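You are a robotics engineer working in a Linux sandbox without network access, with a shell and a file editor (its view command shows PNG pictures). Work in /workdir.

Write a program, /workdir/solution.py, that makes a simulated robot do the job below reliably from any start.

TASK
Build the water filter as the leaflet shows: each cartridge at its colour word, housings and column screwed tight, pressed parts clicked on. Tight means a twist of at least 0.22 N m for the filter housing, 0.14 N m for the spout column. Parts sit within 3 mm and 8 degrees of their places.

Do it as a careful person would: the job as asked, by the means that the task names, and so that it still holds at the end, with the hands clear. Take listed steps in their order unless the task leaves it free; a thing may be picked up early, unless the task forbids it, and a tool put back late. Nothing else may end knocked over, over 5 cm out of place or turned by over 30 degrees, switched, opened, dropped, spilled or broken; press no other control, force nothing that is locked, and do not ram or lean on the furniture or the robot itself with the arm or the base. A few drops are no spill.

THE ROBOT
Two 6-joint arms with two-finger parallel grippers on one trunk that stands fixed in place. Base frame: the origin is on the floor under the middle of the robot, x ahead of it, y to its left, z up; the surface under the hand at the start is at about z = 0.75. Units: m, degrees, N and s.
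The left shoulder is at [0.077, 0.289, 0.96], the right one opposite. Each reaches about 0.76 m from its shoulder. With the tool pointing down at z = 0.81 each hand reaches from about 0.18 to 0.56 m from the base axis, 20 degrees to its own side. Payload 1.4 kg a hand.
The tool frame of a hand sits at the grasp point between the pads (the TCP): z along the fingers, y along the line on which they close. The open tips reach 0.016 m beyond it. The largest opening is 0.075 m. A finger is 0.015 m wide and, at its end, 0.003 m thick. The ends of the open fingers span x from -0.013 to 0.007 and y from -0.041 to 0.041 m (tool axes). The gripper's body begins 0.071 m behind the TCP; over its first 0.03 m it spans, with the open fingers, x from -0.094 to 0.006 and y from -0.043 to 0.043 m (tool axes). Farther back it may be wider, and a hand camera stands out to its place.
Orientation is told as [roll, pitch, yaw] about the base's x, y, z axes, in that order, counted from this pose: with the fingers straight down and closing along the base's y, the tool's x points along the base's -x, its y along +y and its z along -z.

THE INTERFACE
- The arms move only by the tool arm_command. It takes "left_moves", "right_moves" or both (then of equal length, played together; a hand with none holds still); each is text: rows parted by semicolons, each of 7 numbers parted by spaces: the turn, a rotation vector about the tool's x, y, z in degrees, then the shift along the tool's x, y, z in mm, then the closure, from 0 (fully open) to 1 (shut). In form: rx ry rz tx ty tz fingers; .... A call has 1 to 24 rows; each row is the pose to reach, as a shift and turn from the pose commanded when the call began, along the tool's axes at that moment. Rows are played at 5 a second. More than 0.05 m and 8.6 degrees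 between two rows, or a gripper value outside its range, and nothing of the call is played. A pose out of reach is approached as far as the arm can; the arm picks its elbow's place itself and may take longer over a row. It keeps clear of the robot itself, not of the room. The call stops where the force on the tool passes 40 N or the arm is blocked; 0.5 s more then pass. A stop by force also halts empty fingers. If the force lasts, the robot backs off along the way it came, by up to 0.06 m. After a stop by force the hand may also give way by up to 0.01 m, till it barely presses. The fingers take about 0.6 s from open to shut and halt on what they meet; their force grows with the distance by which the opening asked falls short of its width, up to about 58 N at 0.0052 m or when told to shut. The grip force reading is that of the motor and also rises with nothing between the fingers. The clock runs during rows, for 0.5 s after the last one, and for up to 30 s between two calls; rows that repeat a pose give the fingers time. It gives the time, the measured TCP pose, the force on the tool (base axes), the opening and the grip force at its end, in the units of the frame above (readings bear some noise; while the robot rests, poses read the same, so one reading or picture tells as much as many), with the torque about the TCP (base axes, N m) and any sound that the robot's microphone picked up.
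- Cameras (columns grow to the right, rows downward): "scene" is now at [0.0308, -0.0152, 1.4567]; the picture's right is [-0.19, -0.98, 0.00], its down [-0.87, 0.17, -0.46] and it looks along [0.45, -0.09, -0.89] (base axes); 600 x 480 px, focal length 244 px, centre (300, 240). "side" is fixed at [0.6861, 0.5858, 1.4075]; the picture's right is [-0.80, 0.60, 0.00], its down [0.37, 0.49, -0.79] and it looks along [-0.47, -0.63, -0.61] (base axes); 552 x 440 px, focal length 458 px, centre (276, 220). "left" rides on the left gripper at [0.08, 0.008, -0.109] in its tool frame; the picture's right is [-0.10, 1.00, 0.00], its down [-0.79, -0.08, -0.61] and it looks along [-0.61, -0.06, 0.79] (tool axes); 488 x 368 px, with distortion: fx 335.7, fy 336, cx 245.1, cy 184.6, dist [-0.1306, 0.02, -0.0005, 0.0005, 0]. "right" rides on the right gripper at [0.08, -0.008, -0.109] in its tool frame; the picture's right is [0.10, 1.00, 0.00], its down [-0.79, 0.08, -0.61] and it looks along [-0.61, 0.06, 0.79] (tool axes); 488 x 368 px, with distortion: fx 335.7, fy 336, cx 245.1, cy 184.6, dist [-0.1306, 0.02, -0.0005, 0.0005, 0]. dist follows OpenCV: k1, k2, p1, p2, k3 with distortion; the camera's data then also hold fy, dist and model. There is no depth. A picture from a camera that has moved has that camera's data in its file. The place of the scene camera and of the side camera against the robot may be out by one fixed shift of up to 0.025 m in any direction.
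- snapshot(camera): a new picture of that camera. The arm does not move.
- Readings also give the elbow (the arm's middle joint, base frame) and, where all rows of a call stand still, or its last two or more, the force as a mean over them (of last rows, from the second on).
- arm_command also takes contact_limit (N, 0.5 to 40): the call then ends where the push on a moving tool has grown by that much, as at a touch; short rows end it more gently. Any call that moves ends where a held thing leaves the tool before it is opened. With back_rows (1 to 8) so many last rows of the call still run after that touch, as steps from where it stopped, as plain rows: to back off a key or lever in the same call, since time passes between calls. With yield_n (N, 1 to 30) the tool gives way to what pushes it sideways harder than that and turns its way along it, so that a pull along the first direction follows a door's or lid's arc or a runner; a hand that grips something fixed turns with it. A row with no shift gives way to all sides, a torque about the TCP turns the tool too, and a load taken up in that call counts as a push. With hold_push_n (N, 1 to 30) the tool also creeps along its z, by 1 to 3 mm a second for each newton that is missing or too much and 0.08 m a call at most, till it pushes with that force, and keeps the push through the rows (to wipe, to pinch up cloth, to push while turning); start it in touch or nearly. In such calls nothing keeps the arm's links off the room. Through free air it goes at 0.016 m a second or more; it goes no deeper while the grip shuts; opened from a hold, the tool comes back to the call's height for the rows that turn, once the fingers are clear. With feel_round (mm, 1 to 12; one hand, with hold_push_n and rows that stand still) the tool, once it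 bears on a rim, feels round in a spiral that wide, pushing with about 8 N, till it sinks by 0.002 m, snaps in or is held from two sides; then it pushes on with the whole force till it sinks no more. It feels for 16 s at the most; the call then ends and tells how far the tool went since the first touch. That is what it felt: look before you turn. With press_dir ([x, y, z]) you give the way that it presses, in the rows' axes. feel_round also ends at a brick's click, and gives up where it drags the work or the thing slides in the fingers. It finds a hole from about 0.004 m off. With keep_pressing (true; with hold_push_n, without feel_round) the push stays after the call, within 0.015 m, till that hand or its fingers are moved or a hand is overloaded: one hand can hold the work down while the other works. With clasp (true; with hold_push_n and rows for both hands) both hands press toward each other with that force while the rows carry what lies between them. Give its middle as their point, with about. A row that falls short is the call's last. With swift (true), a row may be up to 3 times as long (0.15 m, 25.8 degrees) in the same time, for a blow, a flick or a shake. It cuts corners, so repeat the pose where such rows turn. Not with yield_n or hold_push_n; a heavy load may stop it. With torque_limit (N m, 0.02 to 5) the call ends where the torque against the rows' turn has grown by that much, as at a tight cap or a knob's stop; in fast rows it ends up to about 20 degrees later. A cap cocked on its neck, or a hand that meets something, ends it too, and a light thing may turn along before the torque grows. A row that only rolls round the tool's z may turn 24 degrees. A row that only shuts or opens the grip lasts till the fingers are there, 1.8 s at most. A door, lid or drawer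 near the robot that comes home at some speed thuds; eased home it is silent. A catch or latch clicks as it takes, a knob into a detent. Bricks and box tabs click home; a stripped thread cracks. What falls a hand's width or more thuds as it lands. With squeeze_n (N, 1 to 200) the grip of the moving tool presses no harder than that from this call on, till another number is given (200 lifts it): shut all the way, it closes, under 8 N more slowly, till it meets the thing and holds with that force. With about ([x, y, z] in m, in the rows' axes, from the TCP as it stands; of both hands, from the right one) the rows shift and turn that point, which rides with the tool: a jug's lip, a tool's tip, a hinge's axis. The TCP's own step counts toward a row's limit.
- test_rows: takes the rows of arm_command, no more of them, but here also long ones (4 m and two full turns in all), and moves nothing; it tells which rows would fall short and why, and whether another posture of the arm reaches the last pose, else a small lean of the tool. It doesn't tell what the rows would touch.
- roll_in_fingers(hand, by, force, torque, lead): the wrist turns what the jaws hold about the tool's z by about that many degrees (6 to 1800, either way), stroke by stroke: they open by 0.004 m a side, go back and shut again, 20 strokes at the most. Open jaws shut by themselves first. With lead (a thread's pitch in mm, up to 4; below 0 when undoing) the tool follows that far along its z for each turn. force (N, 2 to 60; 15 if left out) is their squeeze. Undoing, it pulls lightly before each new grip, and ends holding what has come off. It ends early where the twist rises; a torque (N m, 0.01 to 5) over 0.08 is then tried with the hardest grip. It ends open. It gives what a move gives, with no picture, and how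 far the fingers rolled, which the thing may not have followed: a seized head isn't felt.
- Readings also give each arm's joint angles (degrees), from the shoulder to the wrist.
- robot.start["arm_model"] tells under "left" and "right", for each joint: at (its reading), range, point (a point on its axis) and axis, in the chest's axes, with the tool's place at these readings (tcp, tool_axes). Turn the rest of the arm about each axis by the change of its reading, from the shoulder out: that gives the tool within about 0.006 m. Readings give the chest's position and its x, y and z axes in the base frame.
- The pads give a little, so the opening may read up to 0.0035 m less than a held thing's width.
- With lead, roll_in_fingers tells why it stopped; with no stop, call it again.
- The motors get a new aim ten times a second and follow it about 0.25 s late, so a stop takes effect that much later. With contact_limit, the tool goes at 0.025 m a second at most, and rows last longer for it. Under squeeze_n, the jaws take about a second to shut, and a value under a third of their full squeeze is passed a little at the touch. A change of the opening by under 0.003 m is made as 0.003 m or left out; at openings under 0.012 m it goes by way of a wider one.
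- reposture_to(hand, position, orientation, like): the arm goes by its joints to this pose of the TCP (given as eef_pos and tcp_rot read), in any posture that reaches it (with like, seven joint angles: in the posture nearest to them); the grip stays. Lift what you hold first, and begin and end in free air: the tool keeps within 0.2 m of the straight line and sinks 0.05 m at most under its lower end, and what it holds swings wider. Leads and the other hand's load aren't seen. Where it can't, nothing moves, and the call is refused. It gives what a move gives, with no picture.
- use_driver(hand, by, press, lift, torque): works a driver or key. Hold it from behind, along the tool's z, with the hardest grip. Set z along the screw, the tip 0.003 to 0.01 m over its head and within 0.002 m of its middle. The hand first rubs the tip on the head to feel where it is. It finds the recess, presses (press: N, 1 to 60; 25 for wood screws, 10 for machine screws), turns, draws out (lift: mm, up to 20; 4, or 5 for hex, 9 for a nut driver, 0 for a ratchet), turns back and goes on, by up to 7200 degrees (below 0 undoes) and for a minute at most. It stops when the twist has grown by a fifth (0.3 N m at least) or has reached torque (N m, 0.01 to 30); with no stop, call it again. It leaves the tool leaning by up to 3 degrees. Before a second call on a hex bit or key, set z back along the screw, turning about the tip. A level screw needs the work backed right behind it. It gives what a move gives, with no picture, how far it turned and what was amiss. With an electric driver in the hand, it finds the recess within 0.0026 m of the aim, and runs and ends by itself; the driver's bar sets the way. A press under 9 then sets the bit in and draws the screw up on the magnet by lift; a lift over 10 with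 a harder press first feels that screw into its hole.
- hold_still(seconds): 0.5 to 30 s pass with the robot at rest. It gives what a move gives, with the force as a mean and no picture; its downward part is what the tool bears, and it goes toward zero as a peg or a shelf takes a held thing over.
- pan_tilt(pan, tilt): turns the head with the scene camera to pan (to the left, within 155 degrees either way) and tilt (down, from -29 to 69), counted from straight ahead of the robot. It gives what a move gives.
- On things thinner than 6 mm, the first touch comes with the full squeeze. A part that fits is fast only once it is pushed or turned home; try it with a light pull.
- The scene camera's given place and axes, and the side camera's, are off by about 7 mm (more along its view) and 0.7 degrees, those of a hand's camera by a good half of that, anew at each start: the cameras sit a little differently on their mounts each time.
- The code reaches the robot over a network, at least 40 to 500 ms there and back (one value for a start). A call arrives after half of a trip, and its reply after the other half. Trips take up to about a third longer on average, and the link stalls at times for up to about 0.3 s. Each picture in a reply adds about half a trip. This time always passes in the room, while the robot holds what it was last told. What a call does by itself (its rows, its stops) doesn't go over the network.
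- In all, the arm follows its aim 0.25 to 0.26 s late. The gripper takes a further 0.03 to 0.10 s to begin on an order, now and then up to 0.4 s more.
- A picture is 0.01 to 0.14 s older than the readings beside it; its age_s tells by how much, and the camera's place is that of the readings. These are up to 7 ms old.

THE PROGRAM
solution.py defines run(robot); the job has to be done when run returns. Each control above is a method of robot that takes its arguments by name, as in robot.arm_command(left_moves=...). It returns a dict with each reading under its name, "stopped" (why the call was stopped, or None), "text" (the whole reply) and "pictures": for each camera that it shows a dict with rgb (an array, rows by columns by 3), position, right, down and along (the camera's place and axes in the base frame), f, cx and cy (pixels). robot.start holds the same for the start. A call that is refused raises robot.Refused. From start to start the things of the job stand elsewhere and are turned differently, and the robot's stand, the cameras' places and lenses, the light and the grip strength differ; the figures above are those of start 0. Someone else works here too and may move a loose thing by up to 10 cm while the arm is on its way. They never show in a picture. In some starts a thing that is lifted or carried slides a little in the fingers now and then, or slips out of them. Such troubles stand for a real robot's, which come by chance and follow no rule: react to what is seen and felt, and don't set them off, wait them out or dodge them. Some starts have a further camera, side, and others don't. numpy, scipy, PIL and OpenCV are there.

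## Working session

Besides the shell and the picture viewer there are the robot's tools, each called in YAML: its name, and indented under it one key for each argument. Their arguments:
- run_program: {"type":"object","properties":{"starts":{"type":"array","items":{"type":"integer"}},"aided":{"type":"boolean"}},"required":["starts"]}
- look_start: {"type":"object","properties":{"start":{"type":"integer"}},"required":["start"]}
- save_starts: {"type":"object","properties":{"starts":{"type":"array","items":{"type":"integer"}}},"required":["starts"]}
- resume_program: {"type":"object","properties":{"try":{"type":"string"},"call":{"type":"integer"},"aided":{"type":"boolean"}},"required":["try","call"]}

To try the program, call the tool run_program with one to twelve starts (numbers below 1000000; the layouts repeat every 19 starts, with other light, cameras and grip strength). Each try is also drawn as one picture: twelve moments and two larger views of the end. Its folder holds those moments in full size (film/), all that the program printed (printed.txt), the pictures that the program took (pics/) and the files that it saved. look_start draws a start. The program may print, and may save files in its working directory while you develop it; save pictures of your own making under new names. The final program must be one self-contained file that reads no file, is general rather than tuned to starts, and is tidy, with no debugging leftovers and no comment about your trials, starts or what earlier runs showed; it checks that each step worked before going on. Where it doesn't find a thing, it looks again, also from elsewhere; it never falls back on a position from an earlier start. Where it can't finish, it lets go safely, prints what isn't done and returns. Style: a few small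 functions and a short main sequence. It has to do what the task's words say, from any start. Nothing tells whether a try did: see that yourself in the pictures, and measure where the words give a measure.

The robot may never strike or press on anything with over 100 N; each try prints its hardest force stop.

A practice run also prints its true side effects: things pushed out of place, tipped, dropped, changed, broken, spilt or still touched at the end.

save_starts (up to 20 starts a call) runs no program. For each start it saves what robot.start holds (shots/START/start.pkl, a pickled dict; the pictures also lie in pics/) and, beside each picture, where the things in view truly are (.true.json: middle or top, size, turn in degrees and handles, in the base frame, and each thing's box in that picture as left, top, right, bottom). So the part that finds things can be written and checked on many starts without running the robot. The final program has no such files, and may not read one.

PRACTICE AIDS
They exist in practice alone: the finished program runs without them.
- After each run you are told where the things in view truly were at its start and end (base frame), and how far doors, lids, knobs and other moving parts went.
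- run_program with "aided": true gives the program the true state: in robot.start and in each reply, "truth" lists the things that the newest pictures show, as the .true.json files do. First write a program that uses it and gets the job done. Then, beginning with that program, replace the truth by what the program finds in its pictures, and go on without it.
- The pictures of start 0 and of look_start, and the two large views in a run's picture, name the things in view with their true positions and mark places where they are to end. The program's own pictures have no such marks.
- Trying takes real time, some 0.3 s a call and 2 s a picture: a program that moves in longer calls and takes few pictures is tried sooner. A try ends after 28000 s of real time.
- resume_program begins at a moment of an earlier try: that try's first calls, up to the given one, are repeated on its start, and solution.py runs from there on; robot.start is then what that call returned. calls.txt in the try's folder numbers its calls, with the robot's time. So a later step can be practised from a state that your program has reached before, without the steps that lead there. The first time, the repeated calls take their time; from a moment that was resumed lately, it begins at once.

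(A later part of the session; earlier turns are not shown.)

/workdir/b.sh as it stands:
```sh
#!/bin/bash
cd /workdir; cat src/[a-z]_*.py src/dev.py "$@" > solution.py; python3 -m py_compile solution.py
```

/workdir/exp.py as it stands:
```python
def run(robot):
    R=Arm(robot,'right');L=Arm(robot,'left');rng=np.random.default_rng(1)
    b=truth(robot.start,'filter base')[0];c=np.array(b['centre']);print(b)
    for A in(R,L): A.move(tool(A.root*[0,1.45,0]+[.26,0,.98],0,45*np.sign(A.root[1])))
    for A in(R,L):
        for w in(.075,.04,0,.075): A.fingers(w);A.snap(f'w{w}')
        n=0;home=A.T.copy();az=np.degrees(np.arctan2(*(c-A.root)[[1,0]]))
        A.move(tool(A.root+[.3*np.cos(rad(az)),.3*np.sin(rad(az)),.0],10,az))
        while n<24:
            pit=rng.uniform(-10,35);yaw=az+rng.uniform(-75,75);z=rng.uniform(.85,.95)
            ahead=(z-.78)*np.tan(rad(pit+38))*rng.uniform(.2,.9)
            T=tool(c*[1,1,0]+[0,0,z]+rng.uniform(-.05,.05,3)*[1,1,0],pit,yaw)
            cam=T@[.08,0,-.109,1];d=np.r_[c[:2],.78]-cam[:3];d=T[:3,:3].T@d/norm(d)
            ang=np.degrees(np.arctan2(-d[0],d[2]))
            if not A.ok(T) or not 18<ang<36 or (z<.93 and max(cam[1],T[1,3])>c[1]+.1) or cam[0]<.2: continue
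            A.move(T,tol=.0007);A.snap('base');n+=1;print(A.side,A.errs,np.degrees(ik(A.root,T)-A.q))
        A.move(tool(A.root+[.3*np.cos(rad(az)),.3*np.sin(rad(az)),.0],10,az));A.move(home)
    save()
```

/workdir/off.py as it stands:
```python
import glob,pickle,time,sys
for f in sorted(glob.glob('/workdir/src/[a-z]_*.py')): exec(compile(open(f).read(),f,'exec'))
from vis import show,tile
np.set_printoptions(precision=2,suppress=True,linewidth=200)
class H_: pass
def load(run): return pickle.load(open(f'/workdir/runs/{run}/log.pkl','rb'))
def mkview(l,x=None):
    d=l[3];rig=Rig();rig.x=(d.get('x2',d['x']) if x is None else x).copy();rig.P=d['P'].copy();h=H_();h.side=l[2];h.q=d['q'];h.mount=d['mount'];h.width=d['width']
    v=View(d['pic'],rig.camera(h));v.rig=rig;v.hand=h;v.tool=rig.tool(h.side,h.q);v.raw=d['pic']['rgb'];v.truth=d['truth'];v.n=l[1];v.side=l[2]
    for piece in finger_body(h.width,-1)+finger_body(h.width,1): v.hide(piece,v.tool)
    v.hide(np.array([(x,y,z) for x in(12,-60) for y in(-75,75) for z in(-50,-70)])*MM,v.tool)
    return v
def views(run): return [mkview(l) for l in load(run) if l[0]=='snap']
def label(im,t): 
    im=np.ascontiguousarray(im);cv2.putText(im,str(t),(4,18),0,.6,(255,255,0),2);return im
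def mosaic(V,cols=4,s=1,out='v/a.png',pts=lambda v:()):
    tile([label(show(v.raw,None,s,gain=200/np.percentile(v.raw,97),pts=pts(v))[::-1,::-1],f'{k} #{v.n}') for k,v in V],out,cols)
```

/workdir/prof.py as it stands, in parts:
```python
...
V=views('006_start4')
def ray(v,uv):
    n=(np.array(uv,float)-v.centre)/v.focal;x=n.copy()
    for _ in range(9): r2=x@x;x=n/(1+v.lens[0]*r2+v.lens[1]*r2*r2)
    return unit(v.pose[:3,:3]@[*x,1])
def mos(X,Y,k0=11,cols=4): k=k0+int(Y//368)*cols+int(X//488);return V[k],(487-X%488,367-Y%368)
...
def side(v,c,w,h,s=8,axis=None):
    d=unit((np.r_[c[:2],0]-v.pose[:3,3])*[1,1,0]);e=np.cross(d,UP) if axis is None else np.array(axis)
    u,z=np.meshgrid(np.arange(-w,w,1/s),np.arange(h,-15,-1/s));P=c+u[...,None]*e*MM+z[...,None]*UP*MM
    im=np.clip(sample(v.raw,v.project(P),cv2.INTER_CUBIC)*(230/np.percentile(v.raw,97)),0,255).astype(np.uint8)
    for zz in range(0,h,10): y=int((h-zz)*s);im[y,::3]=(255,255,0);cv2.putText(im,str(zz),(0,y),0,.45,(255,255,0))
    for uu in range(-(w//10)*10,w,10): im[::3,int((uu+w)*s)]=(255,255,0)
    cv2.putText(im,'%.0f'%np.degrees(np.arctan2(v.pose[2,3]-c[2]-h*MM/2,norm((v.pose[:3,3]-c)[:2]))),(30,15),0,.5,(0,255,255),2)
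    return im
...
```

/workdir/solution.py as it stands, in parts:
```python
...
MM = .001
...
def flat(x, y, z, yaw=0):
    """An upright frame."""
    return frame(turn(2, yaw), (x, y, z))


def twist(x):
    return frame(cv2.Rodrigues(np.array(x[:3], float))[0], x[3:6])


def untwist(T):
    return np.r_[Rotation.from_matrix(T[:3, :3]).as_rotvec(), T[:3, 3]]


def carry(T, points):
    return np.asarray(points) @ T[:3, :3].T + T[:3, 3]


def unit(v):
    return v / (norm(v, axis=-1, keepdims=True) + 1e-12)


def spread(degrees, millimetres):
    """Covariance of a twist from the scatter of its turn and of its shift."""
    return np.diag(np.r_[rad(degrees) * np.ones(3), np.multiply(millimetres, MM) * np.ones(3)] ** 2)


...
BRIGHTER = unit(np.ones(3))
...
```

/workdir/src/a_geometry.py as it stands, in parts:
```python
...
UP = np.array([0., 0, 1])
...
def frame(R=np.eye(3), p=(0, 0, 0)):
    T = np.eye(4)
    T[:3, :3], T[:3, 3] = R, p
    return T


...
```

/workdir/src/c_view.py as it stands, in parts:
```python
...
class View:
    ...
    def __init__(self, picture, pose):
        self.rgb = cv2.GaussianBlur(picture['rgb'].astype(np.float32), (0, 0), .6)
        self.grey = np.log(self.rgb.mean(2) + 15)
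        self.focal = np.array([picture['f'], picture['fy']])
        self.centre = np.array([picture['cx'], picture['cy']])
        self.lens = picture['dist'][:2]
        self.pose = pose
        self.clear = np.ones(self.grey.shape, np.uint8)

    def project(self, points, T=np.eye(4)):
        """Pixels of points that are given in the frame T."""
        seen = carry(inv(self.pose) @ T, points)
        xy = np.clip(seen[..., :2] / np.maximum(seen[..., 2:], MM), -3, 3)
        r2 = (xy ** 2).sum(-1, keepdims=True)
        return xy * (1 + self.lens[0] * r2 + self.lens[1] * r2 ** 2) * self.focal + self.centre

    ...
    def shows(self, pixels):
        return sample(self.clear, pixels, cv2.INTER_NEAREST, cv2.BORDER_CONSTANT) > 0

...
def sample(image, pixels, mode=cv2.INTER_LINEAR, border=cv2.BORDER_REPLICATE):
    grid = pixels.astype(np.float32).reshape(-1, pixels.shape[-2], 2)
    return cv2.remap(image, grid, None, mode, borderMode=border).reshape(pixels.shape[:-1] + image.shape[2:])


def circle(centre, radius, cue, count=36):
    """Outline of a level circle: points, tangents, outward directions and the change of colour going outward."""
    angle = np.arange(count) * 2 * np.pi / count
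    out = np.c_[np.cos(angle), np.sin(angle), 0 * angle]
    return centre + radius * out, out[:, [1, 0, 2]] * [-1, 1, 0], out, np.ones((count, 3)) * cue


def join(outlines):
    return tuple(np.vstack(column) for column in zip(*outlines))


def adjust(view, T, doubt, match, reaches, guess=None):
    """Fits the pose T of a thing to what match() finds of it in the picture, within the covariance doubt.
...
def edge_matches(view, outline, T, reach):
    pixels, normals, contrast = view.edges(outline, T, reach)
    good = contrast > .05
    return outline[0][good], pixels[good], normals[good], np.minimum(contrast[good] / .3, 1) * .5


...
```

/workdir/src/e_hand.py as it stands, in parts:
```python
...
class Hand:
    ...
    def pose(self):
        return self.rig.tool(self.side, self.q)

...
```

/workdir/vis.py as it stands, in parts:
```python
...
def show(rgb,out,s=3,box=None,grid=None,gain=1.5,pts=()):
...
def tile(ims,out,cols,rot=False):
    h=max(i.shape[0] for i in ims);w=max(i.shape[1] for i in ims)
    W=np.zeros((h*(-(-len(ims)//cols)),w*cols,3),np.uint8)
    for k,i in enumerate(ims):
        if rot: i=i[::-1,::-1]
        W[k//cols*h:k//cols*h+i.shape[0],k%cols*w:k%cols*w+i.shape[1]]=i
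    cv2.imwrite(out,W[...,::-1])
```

View /workdir/v/a.png

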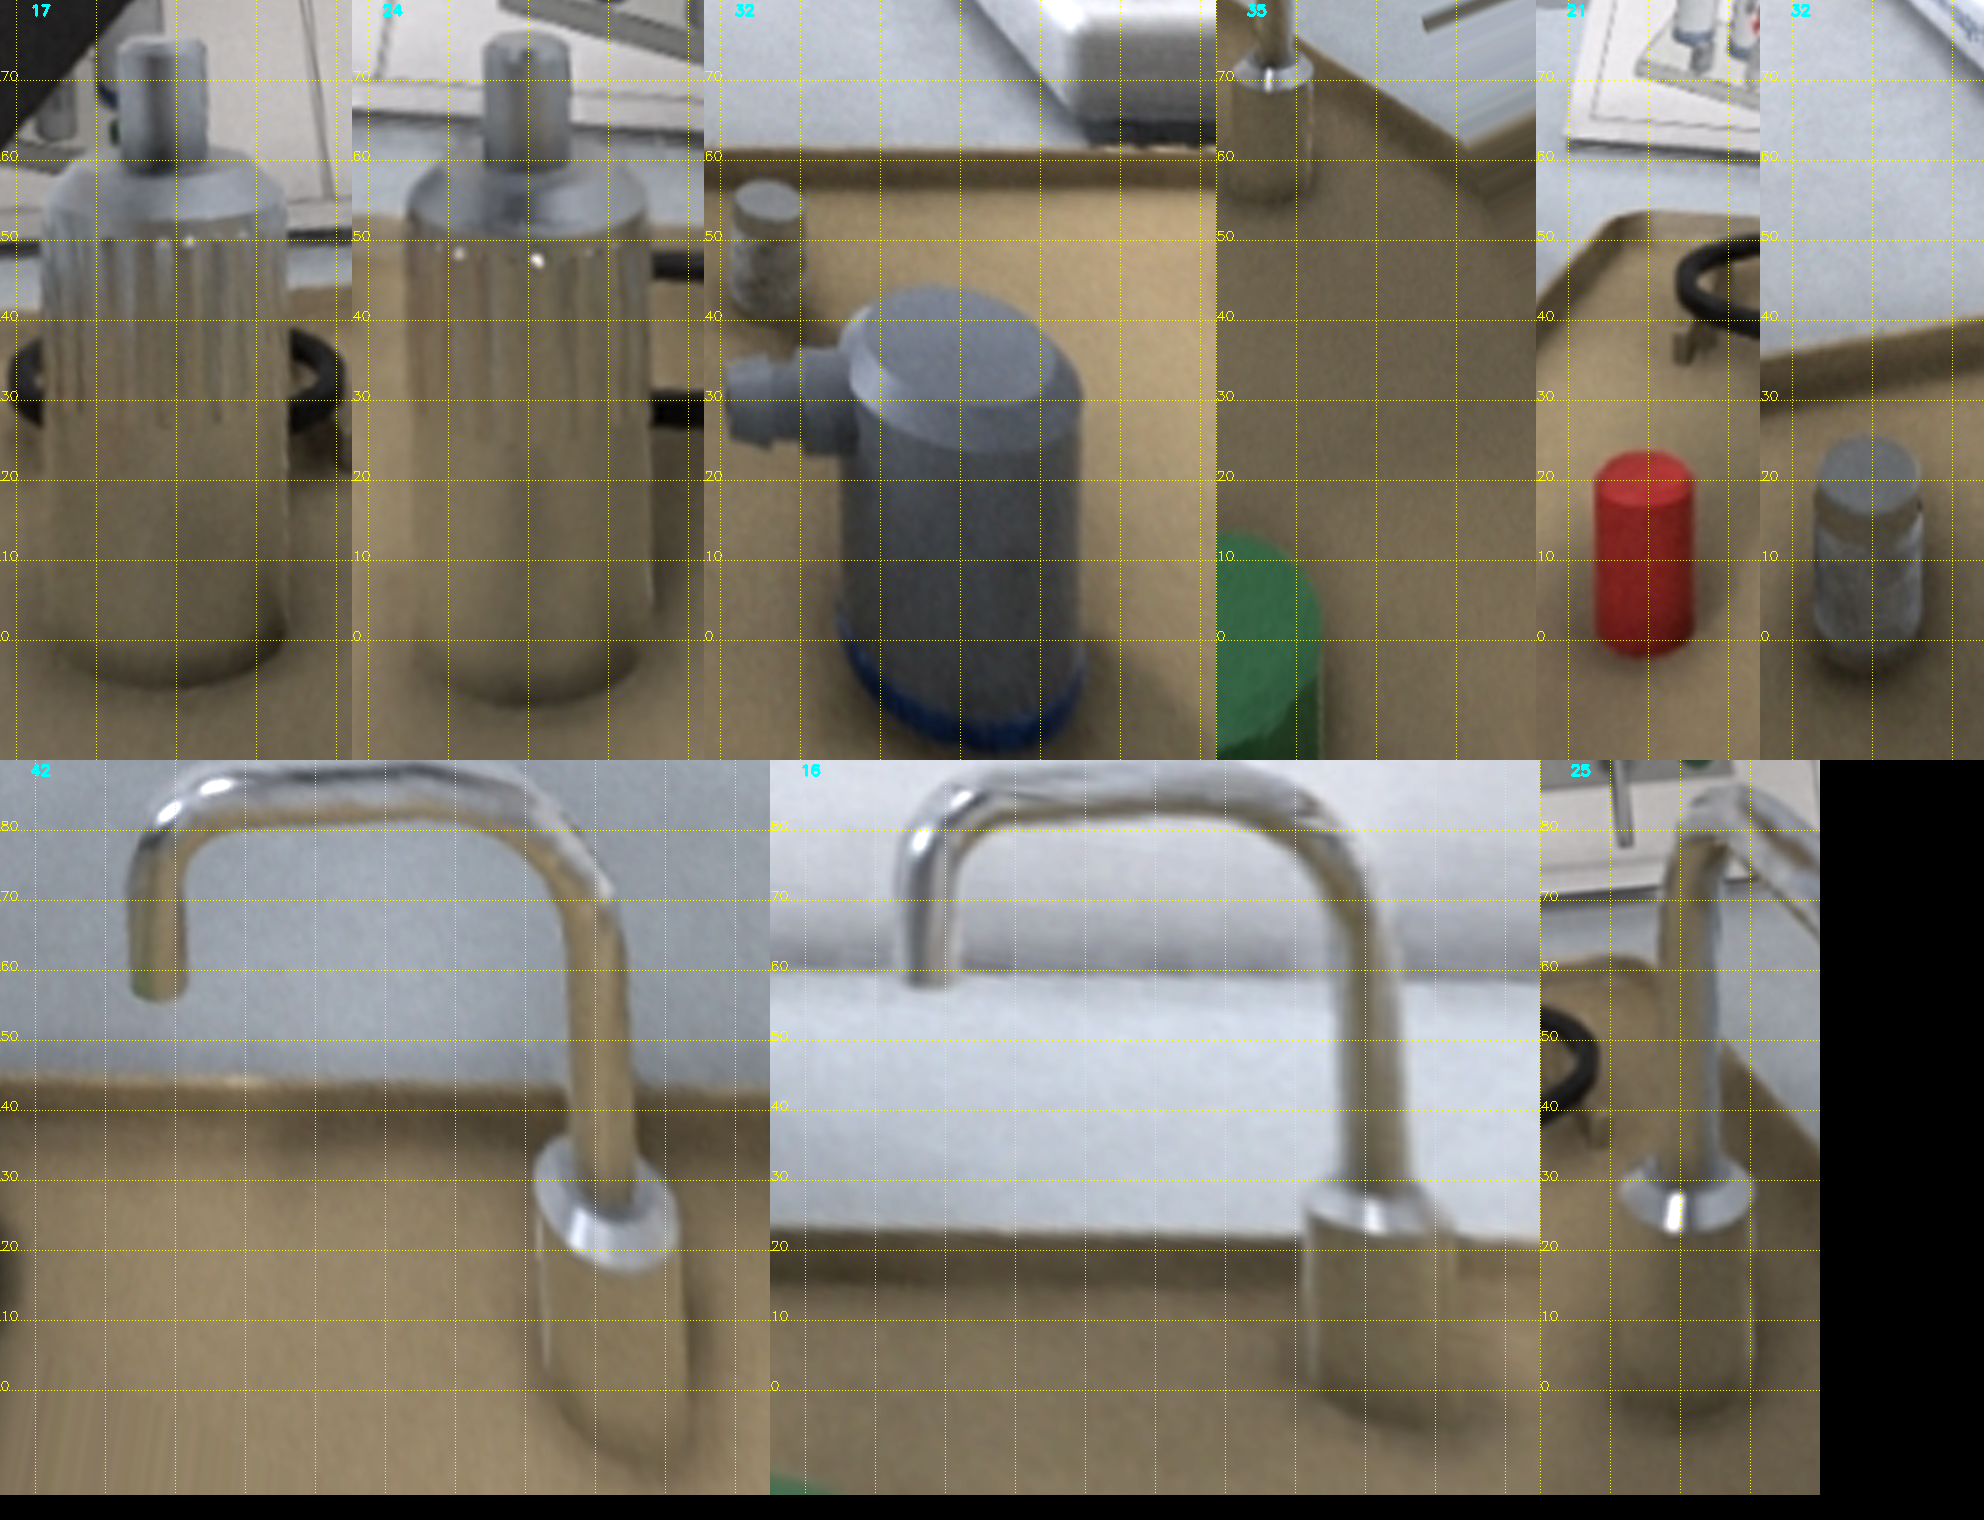

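```bash
cd /workdir && cat > p2.py <<'E'
from prof import *
np.set_printoptions(precision=4)
def on(X,Y,z,k0=11):
    v,uv=mos(X,Y,k0);d=ray(v,uv);o=v.pose[:3,3];return o+d*(z-o[2])/d[2]
for p in((1338,278),(1837,311),(777,594),(1360,609),(1741,586),(1833,1456)): print(on(*p,.771))
kn=on(1837,311,.771)-UP*.017;kn2=on(1741,586,.771)-UP*.017
cap=on(1218,282,.768,31)-UP*.014
ca=on(1698,238,.862,31)-UP*.108;ho=on(1703,622,.887,31)-UP*.133;print(cap,ca,ho)
b=np.vstack([side(V[14],kn,20,30,6),side(V[18],kn2,20,30,6),side(V[33],cap,20,30,6)])
tile([side(V[35],ca,30,120,6),side(V[34],ca,30,140,6),side(V[35],ho,36,145,6),side(V[39],ho,36,145,6),b],'v/a.png',5)
E
python3 p2.py
```

```text
[ 0.3129 -0.3692  0.771 ]
[ 0.3151 -0.3688  0.771 ]
[ 0.3124 -0.3709  0.771 ]
[ 0.3113 -0.4433  0.771 ]
[ 0.3138 -0.4471  0.771 ]
[ 0.3147 -0.4493  0.771 ]
[0.3042 0.1682 0.754 ] [0.4003 0.1674 0.754 ] [0.5007 0.1669 0.754 ]
```

View /workdir/v/a.png

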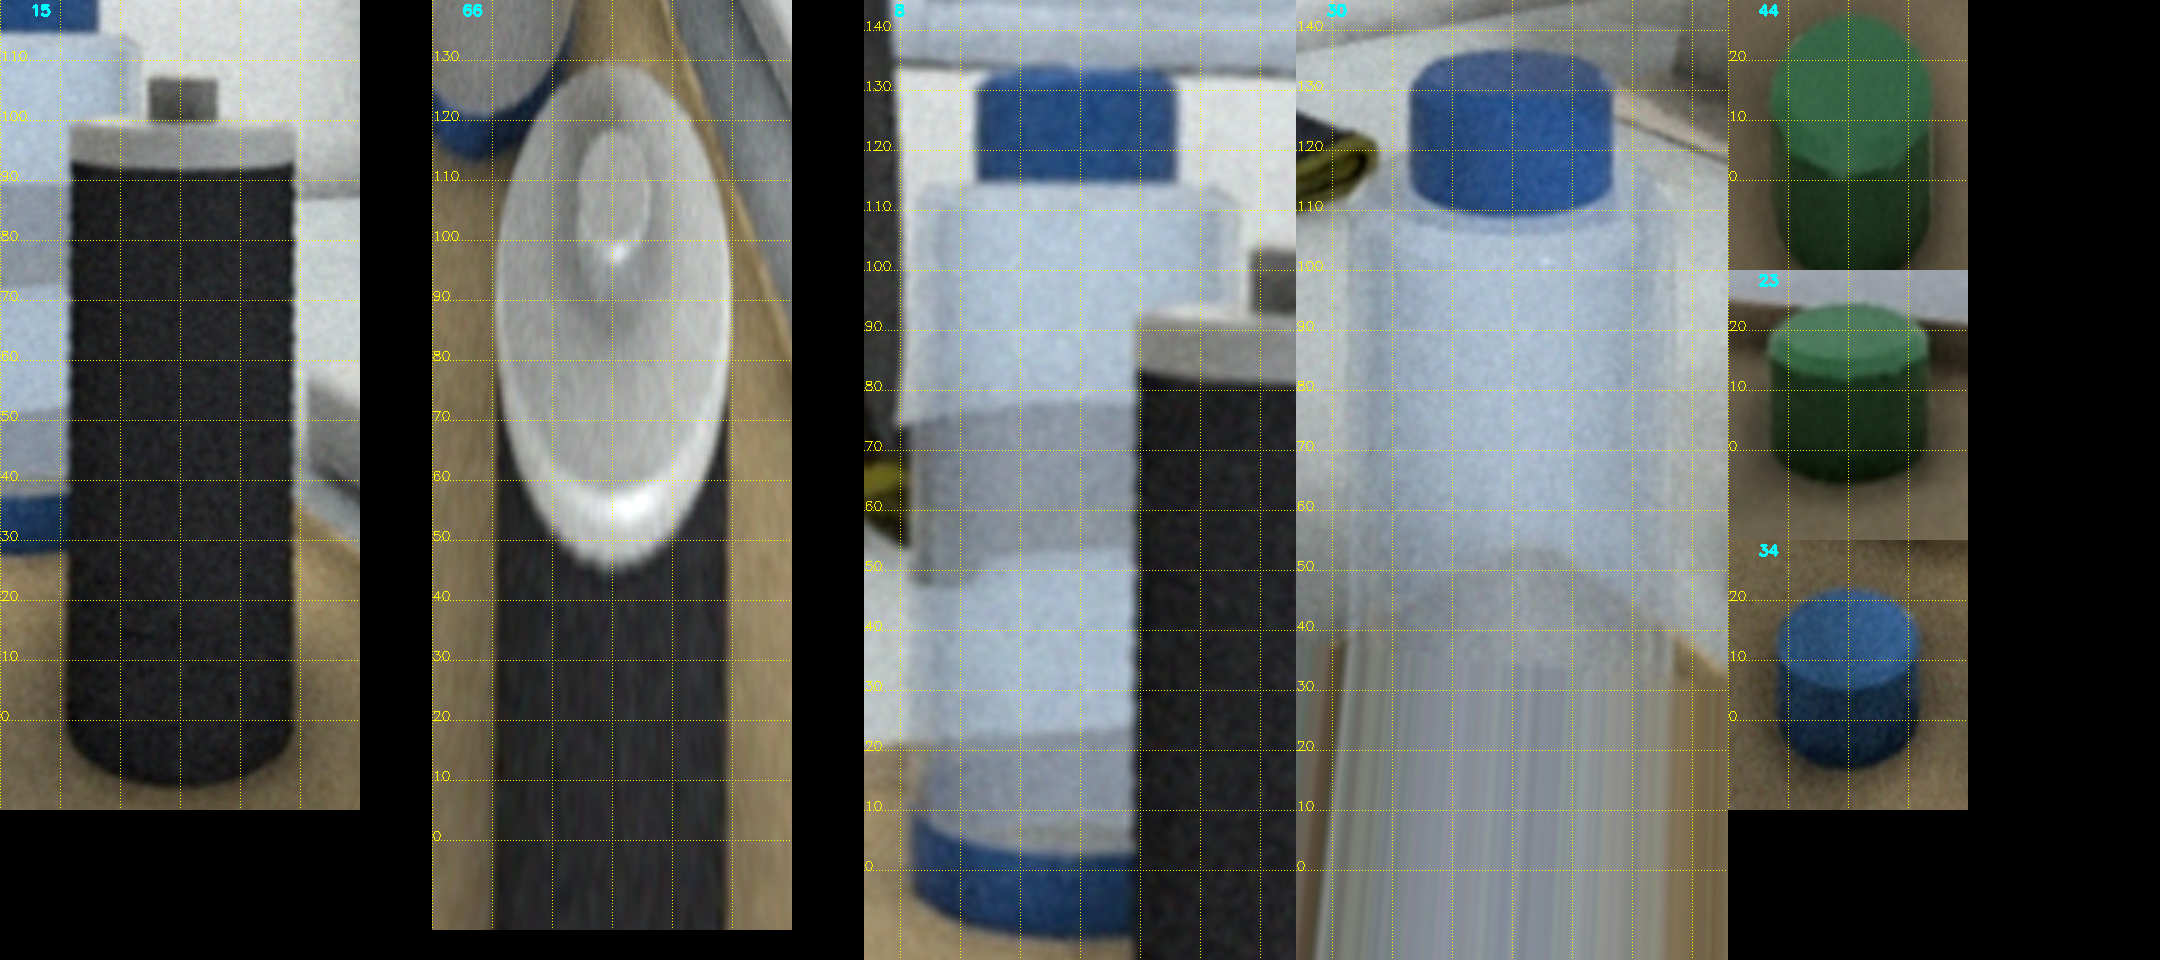

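```bash
cd /workdir
cat > src/f_shapes.py <<'E'

# ---------------------------------------------------------------- the parts' shapes and how they are found

# Colour: its two chroma figures, their tolerance, and how red, green and blue change on leaving it (0: any way).
BLUE = (-.14, -.23, .13, (.9, 0, -.9))
ORANGE = (.3, .14, .11, (-1, 1, 0))
RED = (.5, 0, .2, (-1, 1, 0))
GREEN = (-.27, .19, .16, (1.3, -1.3, 0))
BLACK = (0, -.02, .12, BRIGHTER)
PALE = (0, 0, .07, (0, 0, 0))
MIRROR = (0, 0, 9, (0, 0, 0))
CLEAR = None


class Shape:
    """Upright drums (bottom, top, radius, colour) and tubes (centre line, radius, colour), in millimetres."""

    def __init__(self, drums=(), tubes=()):
        self.drums = [(low * MM, high * MM, radius * MM, colour) for low, high, radius, colour in drums]
        self.tubes = [(np.array(line) * MM, radius * MM, colour) for line, radius, colour in tubes]
        corners = [circle(UP * z, drum[2], 0, 12)[0] for drum in self.drums for z in drum[:2]]
        corners += [line + way * radius for line, radius, _ in self.tubes for way in (*np.eye(3), *-np.eye(3))]
        self.corners = np.vstack(corners)
        self.height, self.radius = self.corners[:, 2].max(), norm(self.corners[:, :2], axis=1).max()

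    def visible(self, points, eye):
        rays = points[:, None] + unit(eye - points)[:, None] * np.geomspace(MM, .12, 24)[:, None]
        away, z = norm(rays[..., :2], axis=2), rays[..., 2]
        hits = [(z > low - 1e-5) & (z < high + 1e-5) & (away < radius - MM / 10) for low, high, radius, _ in self.drums]
        return ~np.any(hits, axis=(0, 2)) if hits else np.ones(len(points), bool)

    def outline(self, eye):
        """The edges that show from the point eye."""
        lines, tubes = [], list(self.tubes)
        for k, (low, high, radius, colour) in enumerate(self.drums):
            if colour is CLEAR:
                continue
            count = 24 if radius > 8 * MM else 12
            top = circle(UP * high, radius, colour[3], count)
            covered = k + 1 < len(self.drums) and self.drums[k + 1][2] > radius - MM
            lines.append((*top[:2], np.tile(UP, (count, 1)), top[3]) if covered else top)
            if colour is not MIRROR and (k == 0 or any(colour[3])):
                lines.append(circle(UP * low, radius, colour[3], count))
            if high - low > 7 * MM:
                count = 3 + int((high - low) / (12 * MM))
                tubes.append((np.linspace(low + 2 * MM, high - 2 * MM, count)[:, None] * UP, radius, colour))
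        for line, radius, colour in tubes:
            along, toward = unit(np.gradient(line, axis=0)), eye - line
            toward -= along * (toward * along).sum(1, keepdims=True)
            for side in (-1, 1):
                out = unit(side * np.cross(along, unit(toward)) + toward * radius / (toward ** 2).sum(1, keepdims=True))
                lines.append((line + out * radius, along, out, np.ones((len(line), 3)) * colour[3]))
        outline = join(lines)
        shown = self.visible(outline[0], eye)
        return tuple(column[shown] for column in outline)

    def skin(self, eye):
        """Points on the faces that show from the point eye, by colour."""
        facing = np.arctan2(eye[1], eye[0]) + np.array([-.6, 0, .6])
        facing = np.c_[np.cos(facing), np.sin(facing), np.zeros(3)]
        patches = [(line + unit(eye - line) * radius, colour) for line, radius, colour in self.tubes]
        for low, high, radius, colour in self.drums:
            wall = [facing * radius + UP * (low + (high - low) * t) for t in (.3, .7)] * int(high - low > 7 * MM)
            patches.append((np.vstack(wall + [circle(UP * (high + MM / 50), radius * .65, 0, 6)[0]]), colour))
        patches = [(points[self.visible(points, eye)], colour) for points, colour in patches if colour not in (CLEAR, MIRROR)]
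        return [patch for patch in patches if len(patch[0])]


def arc(x, z, radius, start, end, count):
    return [(x + radius * np.cos(a), 0, z + radius * np.sin(a)) for a in rad(np.linspace(start, end, count))]


def cartridge(colour):
    return Shape([(0, 94, 19, colour), (94, 100, 19, PALE), (100, 108, 5.7, PALE)])


SHAPES = {
    'seal': Shape(tubes=[([(x, z, 2) for x, _, z in arc(0, 0, 26, 0, 350, 36)], 2, BLACK)]),
    'white cartridge': cartridge(PALE),
    'black cartridge': cartridge(BLACK),
    'orange cartridge': cartridge(ORANGE),
    'cap': Shape([(0, 14, 12, BLUE)]),
    'housing': Shape([(0, 10, 27, BLUE), (10, 115, 26.5, CLEAR), (115, 132.5, 17, BLUE)]),
    'strainer': Shape([(0, 20, 6.5, PALE)]),
    'limiter': Shape([(0, 20, 6.3, RED)]),
    'elbow': Shape([(0, 34, 14.5, PALE), (34, 37, 12, PALE)],
                   [([(x, 0, 30) for x in (16, 18, 20)], 6.5, PALE), ([(x, 0, 30) for x in (23, 25, 27)], 5, PALE)]),
    'column': Shape([(0, 55, 15, MIRROR), (55, 60, 9.5, PALE), (60, 73, 5.5, PALE)]),
    'knob': Shape([(0, 16.5, 13.3, GREEN)]),
    'spout': Shape([(0, 27.5, 9.8, MIRROR), (27.5, 30, 7, PALE)],
                   [([(0, 0, z) for z in (36, 44, 52, 60)] + arc(20, 67, 20, 180, 90, 5) + [(29, 0, 87), (38, 0, 87)]
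                     + arc(47, 75, 12, 90, 0, 4) + [(59, 0, 69), (59, 0, 63)], 4.2, MIRROR)]),
}


def likeness(view, colour):
    """How well each pixel has this colour, from 0 to 1. The dark grey fingers give the white balance."""
    if id(colour) not in view.maps:
        grey = np.median(view.rgb[-40:, 180:310], axis=(0, 1)) + 3
        r, g, b = np.moveaxis(view.rgb * grey.mean() / grey, 2, 0)
        total = r + g + b + 12
        like = np.exp(-(((r - g) / total - colour[0]) ** 2 + ((g - b) / total - colour[1]) ** 2) ** 2 / colour[2] ** 4)
        shade = total / cv2.blur(cv2.dilate(cv2.blur(total, (7, 7)), np.ones((41, 41))), (31, 31))
        if colour is BLACK or colour is PALE:
            like = like * np.interp(shade, (.3, .55), (1, 0)) if colour is BLACK else like * np.interp(shade, (.15, .3), (0, 1))
        view.maps[id(colour)] = like.astype(np.float32)
    return view.maps[id(colour)]


def colour_score(view, shape, T, shifts=np.zeros((1, 3))):
    """For each shift of the pose T, how well the colours suit the shape."""
    good = count = 0
    for points, colour in shape.skin(carry(inv(T), view.pose[:3, 3])):
        pixels = view.project(carry(T, points) + shifts[:, None])
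        seen = view.shows(pixels)
        good, count = good + (sample(likeness(view, colour), pixels) * seen).sum(1), count + seen.sum(1)
    return (good + .25) / (count + .5)


def fit(view, shape, T, doubt, reaches=(8, 4, 2)):
    """Fits a shape to a picture from near the pose T. Gives the pose, how well it suits and how much is in sight."""
    def outline(T):
        return shape.outline(carry(inv(T), view.pose[:3, 3]))

    T = T @ twist(adjust(view, T, doubt, lambda T, reach: edge_matches(view, outline(T), T, reach), reaches)[0])
    lines = outline(T)
    pixels, normals, contrast = view.edges(lines, T, 3)
    seen = np.isfinite(contrast)
    misses = ((view.project(lines[0], T) - pixels) * normals).sum(1)
    edges = np.minimum(contrast / .12, 1) * np.exp(-(misses / (.8 + .25 / norm(view.pose[:3, 3] - T[:3, 3]) * .4)) ** 2)
    return T, edges[seen].sum() / (seen.sum() + 3) * colour_score(view, shape, T)[0], seen.mean()

E
sed -i 's/        self.clear = np.ones(self.grey.shape, np.uint8)/        self.clear, self.maps = np.ones(self.grey.shape, np.uint8), {}/' src/c_view.py
cat > t3.py <<'E'
from off import *
V=views('006_start4')
P={'seal':(.505,-.245,.761),'white cartridge':(.39,.289,.754),'black cartridge':(.4,.165,.754),'orange cartridge':(.4,.345,.754),'cap':(.305,.165,.754),'housing':(.5,.165,.754),'strainer':(.305,-.235,.754),'limiter':(.4,-.235,.754),'elbow':(.32,-.3,.754),'column':(.4435,-.318,.754),'knob':(.313,-.447,.754),'spout':(.4155,-.441,.754)}
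ims=[]
for name,p in P.items():
    sh=SHAPES[name];T0=flat(*p,np.pi);k=0
    for i,v in enumerate(V):
        c=v.project(sh.corners,T0)
        if v.shows(c).mean()<.7 or norm(v.pose[:3,3]-p)>.33 or(name=='knob' and i<17): continue
        T,q,s=fit(v,sh,T0,spread((1,1,8),(5,5,1.5)));e=untwist(inv(T0)@T)
        print(name,i,'%.2f q %.2f col %.2f seen %.2f'%(norm(v.pose[:3,3]-p),q,colour_score(v,sh,T)[0],s),np.degrees(e[:3]).round(1),(T[:3,3]-p)*1000)
        if norm(v.pose[:3,3]-p)<(.27 if sh.height>.08 else .23) and k<2:
            k+=1;o=sh.outline(carry(inv(T),v.pose[:3,3]));uv=v.project(o[0],T);m=(uv.min(0)+uv.max(0))/2;r=(uv.max(0)-uv.min(0)).max()/2+6
            box=np.r_[np.maximum(m-r,0),m+r].astype(int);ims.append(show(v.raw,None,300/(2*r+1),tuple(box),gain=220/np.percentile(v.raw,97),pts=[(uv,(255,0,255))])[:300,:300])
tile(ims,'v/a.png',6,True)
E
python3 t3.py
```

```text
seal 15 0.33 q 0.23 col 0.68 seen 1.00 [0.2 0.2 0.4] [-0.47  0.98  0.33]
seal 20 0.27 q 0.70 col 0.97 seen 1.00 [ 0.3 -0.3 -0.9] [0.76 3.44 0.26]
seal 21 0.29 q 0.60 col 0.91 seen 0.74 [ 0.2 -0.3  0.1] [0.23 1.42 0.13]
seal 22 0.30 q 0.70 col 0.98 seen 1.00 [0.5 0.1 0.5] [0.55 1.48 0.2 ]
seal 23 0.30 q 0.24 col 0.53 seen 1.00 [ 0.1 -0.4  0. ] [0.77 1.2  0.43]
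seal 28 0.17 q 0.45 col 0.81 seen 1.00 [-0.1 -0.3 -1. ] [1.91 1.14 0.07]
seal 29 0.18 q 0.46 col 0.89 seen 1.00 [ 0.1 -0.2 -0.9] [1.95 1.28 0.12]
white cartridge 36 0.27 q 0.71 col 0.98 seen 1.00 [-0.6 -0.   0.1] [-0.16  2.54  0.29]
white cartridge 37 0.26 q 0.61 col 0.98 seen 0.83 [-0.5 -0.  -0.1] [2.12 1.97 0.35]
black cartridge 34 0.27 q 0.71 col 0.95 seen 1.00 [-0.3 -0.  -0.3] [ 0.46  2.86 -0.38]
black cartridge 35 0.24 q 0.73 col 0.93 seen 1.00 [-0.8 -1.2 -4.1] [ 1.33  2.29 -0.91]
black cartridge 39 0.23 q 0.52 col 0.98 seen 0.60 [ 0.5  0.  -0.1] [ 1.48  0.44 -0.71]
orange cartridge 36 0.27 q 0.66 col 0.93 seen 1.00 [-0.5 -0.1 -0.1] [-0.31  2.71  0.36]
orange cartridge 37 0.26 q 0.59 col 0.88 seen 0.92 [-0.5  0.3  0. ] [1.89 2.97 1.66]
cap 32 0.19 q 0.43 col 0.55 seen 1.00 [ 0.1  0.9 -4.2] [ 0.09  1.69 -1.07]
cap 33 0.18 q 0.64 col 0.87 seen 1.00 [ 0.2  0.1 -1. ] [ 1.09 -0.33 -2.33]
housing 35 0.32 q 0.36 col 0.81 seen 1.00 [-0.3 -0.  -0. ] [ 1.32  3.06 -0.29]
housing 38 0.29 q 0.44 col 0.98 seen 0.59 [ 0.   0.  -4.9] [ 0.54  2.28 -1.01]
strainer 11 0.19 q 0.62 col 0.97 seen 1.00 [ 0.   0.8 -0. ] [ 1.32  1.45 -0.51]
strainer 12 0.18 q 0.68 col 0.97 seen 1.00 [ 0.5 -0.1  0. ] [0.01 0.51 0.86]
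strainer 13 0.21 q 0.64 col 0.97 seen 1.00 [-0.   0.1  0. ] [ 0.28  1.21 -0.33]
strainer 14 0.19 q 0.51 col 0.92 seen 1.00 [ 0.1 -0.4  0. ] [-0.04  1.85  0.63]
strainer 15 0.25 q 0.57 col 0.93 seen 1.00 [-0.1 -0.1 -0. ] [ 0.82  2.91 -0.4 ]
strainer 17 0.24 q 0.38 col 0.92 seen 0.78 [ 0.4  0.5 -0. ] [ 0.84  2.15 -0.14]
strainer 23 0.27 q 0.53 col 0.97 seen 1.00 [-0.   0.2  0. ] [ 0.81  0.09 -0.42]
limiter 12 0.22 q 0.63 col 0.93 seen 1.00 [-0.2  0.1 -0. ] [ 0.46  2.29 -0.36]
limiter 15 0.28 q 0.52 col 0.84 seen 0.59 [-0.   0.1  0. ] [ 0.47  1.08 -0.08]
limiter 16 0.21 q 0.63 col 0.95 seen 1.00 [ 0.1  0.4 -0.2] [ 1.08  1.61 -1.22]
limiter 19 0.19 q 0.66 col 0.89 seen 1.00 [ 0.   0.5 -0.3] [ 0.22  1.91 -1.08]
limiter 20 0.18 q 0.59 col 0.90 seen 1.00 [-0.2  0.3 -0. ] [ 2.82  2.89 -0.82]
limiter 21 0.25 q 0.60 col 0.80 seen 1.00 [-0.1  0.3 -0. ] [ 0.68  0.79 -0.57]
limiter 22 0.23 q 0.60 col 0.92 seen 1.00 [ 0.1  0.2 -0. ] [ 1.39  1.35 -0.66]
limiter 23 0.27 q 0.57 col 0.83 seen 1.00 [ 0. -0.  0.] [ 1.11  1.47 -0.9 ]
elbow 11 0.20 q 0.58 col 0.97 seen 0.63 [ 0.1 -0.4  0.3] [0.97 1.35 0.59]
elbow 13 0.21 q 0.57 col 0.98 seen 1.00 [ 0.4 -0.7  0.7] [ 0.57  1.02 -0.15]
elbow 14 0.19 q 0.71 col 0.98 seen 1.00 [ 0.3 -0.4  0.7] [ 2.38  2.18 -0.14]
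elbow 15 0.20 q 0.64 col 0.96 seen 1.00 [ 0.4 -0.2 -0.9] [0.59 1.29 0.47]
elbow 16 0.20 q 0.65 col 0.98 seen 1.00 [ 0.2 -0.4  1.5] [ 2.15 -0.52 -0.08]
elbow 17 0.21 q 0.63 col 0.97 seen 0.64 [-0.1 -0.6  1.4] [0.5  2.13 0.05]
elbow 18 0.15 q 0.56 col 0.97 seen 0.78 [ 0.  -0.5 -3.7] [1.56 0.46 0.8 ]
column 15 0.25 q 0.57 col 0.95 seen 1.00 [ 0.2 -0.1  0. ] [-1.48  1.29 -0.66]
column 19 0.21 q 0.47 col 0.73 seen 1.00 [ 0.2 -0.  -1.1] [-1.3   2.33 -1.5 ]
column 20 0.22 q 0.50 col 0.98 seen 0.99 [ 0.3 -0.4 -0. ] [-1.8   3.15  0.07]
column 21 0.25 q 0.50 col 0.91 seen 1.00 [ 0.  -0.1 -0. ] [-1.15  1.17 -0.29]
column 22 0.24 q 0.54 col 0.98 seen 1.00 [ 0.4  0.2 -0.1] [-1.18  0.86  0.71]
column 23 0.23 q 0.56 col 0.94 seen 0.99 [-0.2  0.1  0. ] [-0.97  0.62 -0.33]
column 24 0.31 q 0.47 col 0.84 seen 1.00 [-0.1 -0.  -0. ] [-2.5  -1.32 -0.4 ]
column 25 0.28 q 0.60 col 0.98 seen 1.00 [ 0.5  0.  -0.1] [-0.94 -0.57 -0.67]
column 29 0.16 q 0.49 col 0.81 seen 0.73 [0.8 0.6 0.1] [ 1.24  0.14 -0.47]
knob 17 0.21 q 0.66 col 0.78 seen 1.00 [ 0.3 -0.1 -1.9] [ 0.57  1.84 -1.08]
knob 18 0.25 q 0.55 col 0.71 seen 1.00 [0.4 0.2 0. ] [ 1.34 -2.25  0.62]
spout 24 0.28 q 0.45 col 0.95 seen 1.00 [-0.5  0.2 -1.4] [-0.73 -0.25 -0.74]
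spout 25 0.26 q 0.49 col 0.82 seen 1.00 [-0.4  0.1 -0.6] [ 2.32 -0.33  0.68]
spout 26 0.27 q 0.45 col 0.76 seen 1.00 [-0.3  1.8  0.1] [ 2.9  -0.15 -0.51]
spout 27 0.27 q 0.34 col 0.81 seen 1.00 [0.8 2.1 2.1] [ 1.52  1.64 -0.93]
```

View /workdir/v/a.png

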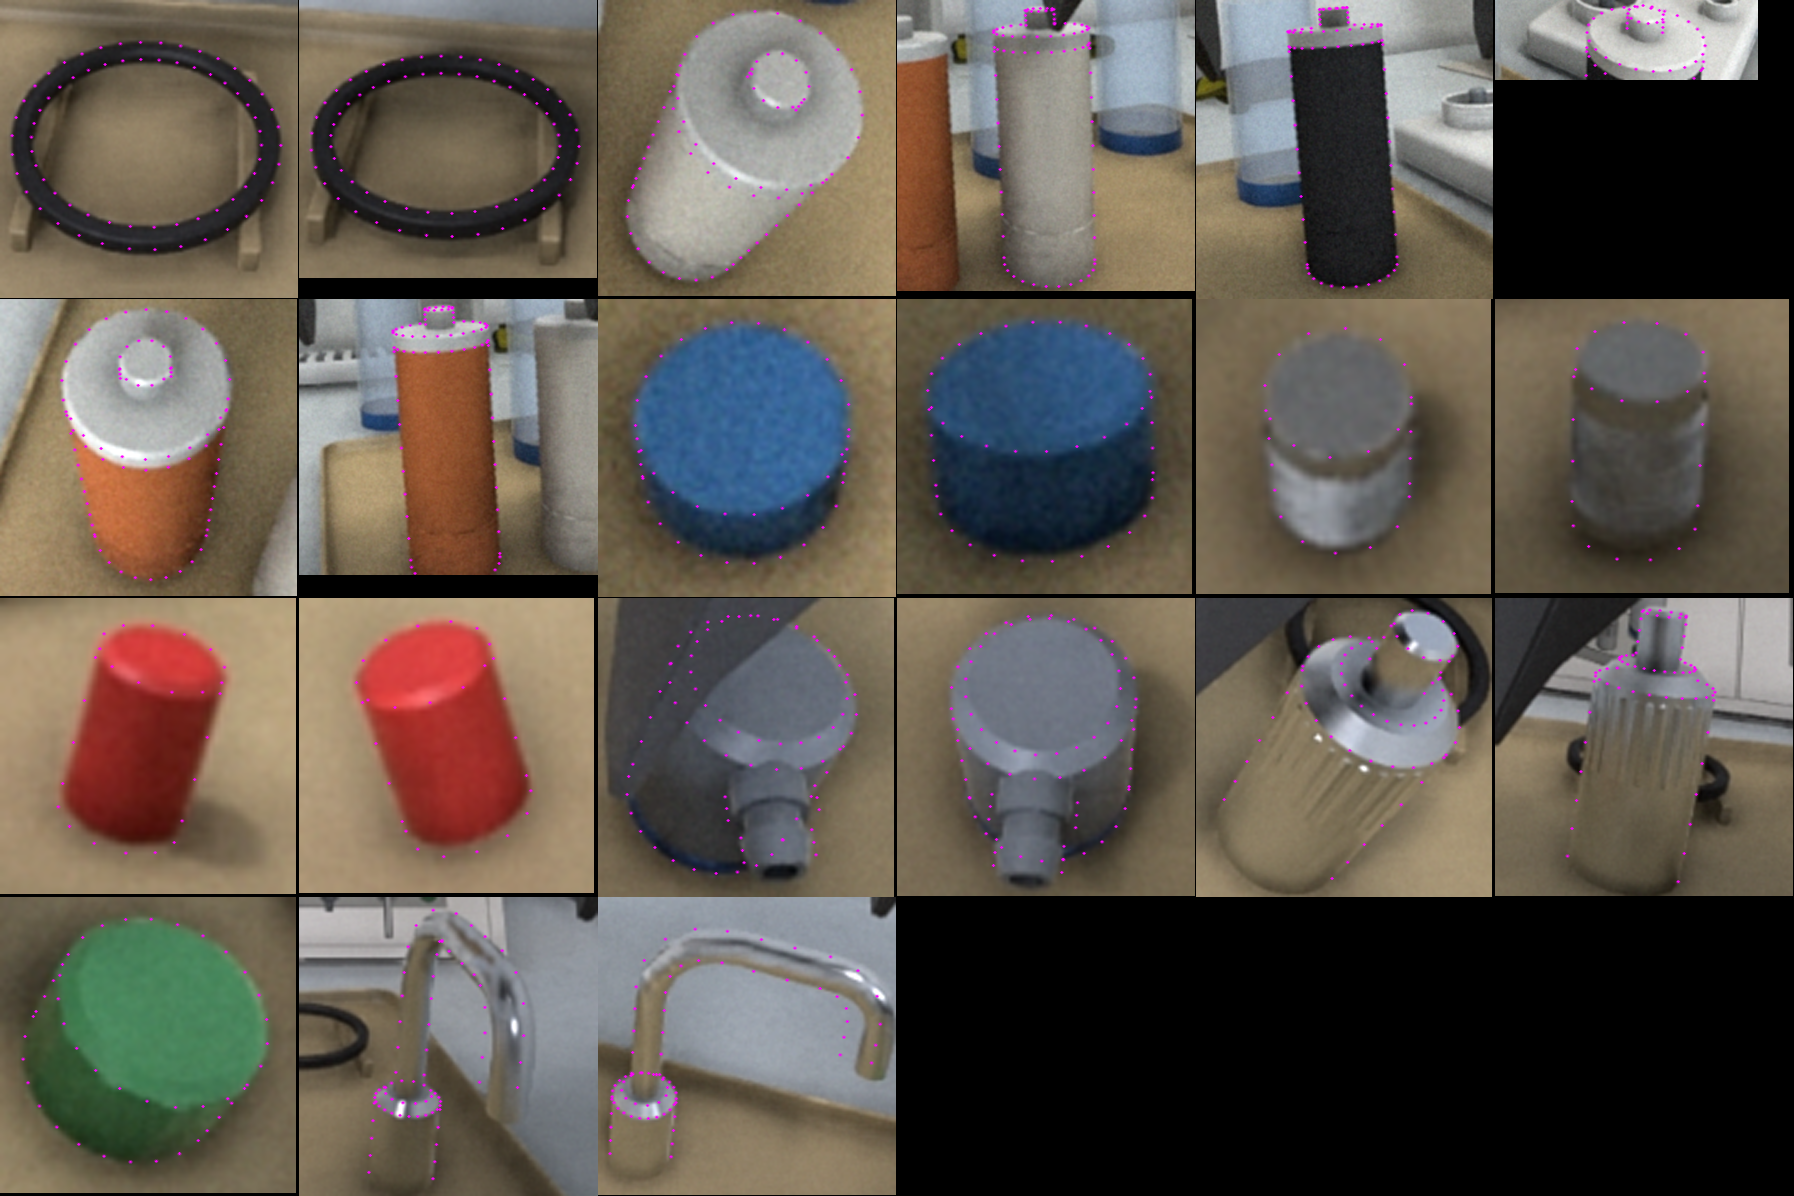

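```bash
cd /workdir && cat > t4.py <<'E'
from off import *
from scipy.optimize import least_squares
V=views('006_start4');I=[16,18,24,25,26,27]
def mk(p):
    h,r1,w,r2,end,rt,hs,rs=p
    return Shape([(0,hs,rs,MIRROR),(hs,hs+2.5,7,PALE)],[([(0,0,z) for z in(36,44,52,60)]+arc(r1,h-r1,r1,180,90,5)+[(29,0,h),(37,0,h)]+arc(w-r2,h-r2,r2,90,0,4)+[(w,0,end+5),(w,0,end)],rt,MIRROR)])
p=np.array([87,20,63,14,63,4.2,27.5,9.8]);T0=flat(.4165,-.441,.754,np.pi)@twist([0,rad(2),0,0,0,0]);Ts=[T0]*len(I)
for reach in(8,6,4,3,2,2):
    sh=mk(p);obs=[]
    for i,T in zip(I,Ts):
        v=V[i];eye=carry(inv(T),v.pose[:3,3]);o=sh.outline(eye);px,n,c=v.edges(o,T,reach);obs.append((eye,px,n,np.nan_to_num(c)>.06))
    Shape.vis0=Shape.visible
    def res(x):
        s=mk(p+x[:8]);s.visible=lambda P,e:sh_vis[k];R=[x[:8]*.3,x[8:14]*np.r_[[10]*3,[100]*3]]
        for k,(i,T,(eye,px,n,g)) in enumerate(zip(I,Ts,obs)):
            d=x[14+3*k:17+3*k];R.append(d*1500);R.append((((V[i].project(s.outline(eye)[0],frame(p=d)@T@twist(x[8:14]))-px)*n).sum(1))[g])
        return np.hstack(R)
    sh_vis=[]
    for eye,*_ in obs:
        s=mk(p);f=s.visible;s.visible=lambda P,e:(sh_vis.append(f(P,e)),sh_vis[-1])[1];s.outline(eye)
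    o=least_squares(res,np.zeros(14+3*len(I)),loss='cauchy',f_scale=reach/4,x_scale=np.r_[[1]*8,[.01]*3,[.001]*(3+3*len(I))]);x=o.x;p=p+x[:8];Ts=[frame(p=x[14+3*k:17+3*k])@T@twist(x[8:14]) for k,T in enumerate(Ts)]
    print(p,np.median(abs(o.fun)).round(2),np.degrees(untwist(flat(0,0,0,np.pi)@Ts[0])[:3]),Ts[0][:3,3]*1000)
ims=[]
for i,T in zip(I,Ts):
    v=V[i];o=mk(p).outline(carry(inv(T),v.pose[:3,3]));uv=v.project(o[0],T);m=(uv.min(0)+uv.max(0))/2;r=(uv.max(0)-uv.min(0)).max()/2+9
    box=np.r_[np.maximum(m-r,0),m+r].astype(int);ims.append(show(v.raw,None,480/(2*r+1),tuple(box),gain=220/np.percentile(v.raw,97),pts=[(uv,(255,0,255))])[:480,:480])
tile(ims,'v/a.png',3,True)
E
python3 t4.py
```

```text
[86.71 24.27 62.48 13.37 64.19  3.87 26.52  8.9 ] 1.05 [ 1.38  2.81 -0.55] [ 418.84 -440.92  753.65]
[85.73 25.15 62.64 13.37 64.23  3.88 25.7   9.14] 0.86 [ 1.5   3.01 -0.47] [ 418.98 -440.9   754.37]
[84.87 24.87 62.67 13.27 64.18  3.91 25.09  9.38] 0.62 [ 1.37  2.96 -0.62] [ 418.78 -440.77  755.37]
[84.1  25.16 62.47 12.69 64.17  4.   24.45  9.45] 0.44 [ 1.45  2.82 -0.49] [ 418.68 -440.8   756.25]
[83.98 24.63 62.35 11.98 64.18  4.02 24.41  9.53] 0.35 [ 1.45  2.8  -0.27] [ 418.6  -440.87  756.57]
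[83.85 23.85 62.32 11.22 64.17  4.02 24.59  9.57] 0.31 [ 1.3   2.79 -0.21] [ 418.55 -440.82  756.47]
```

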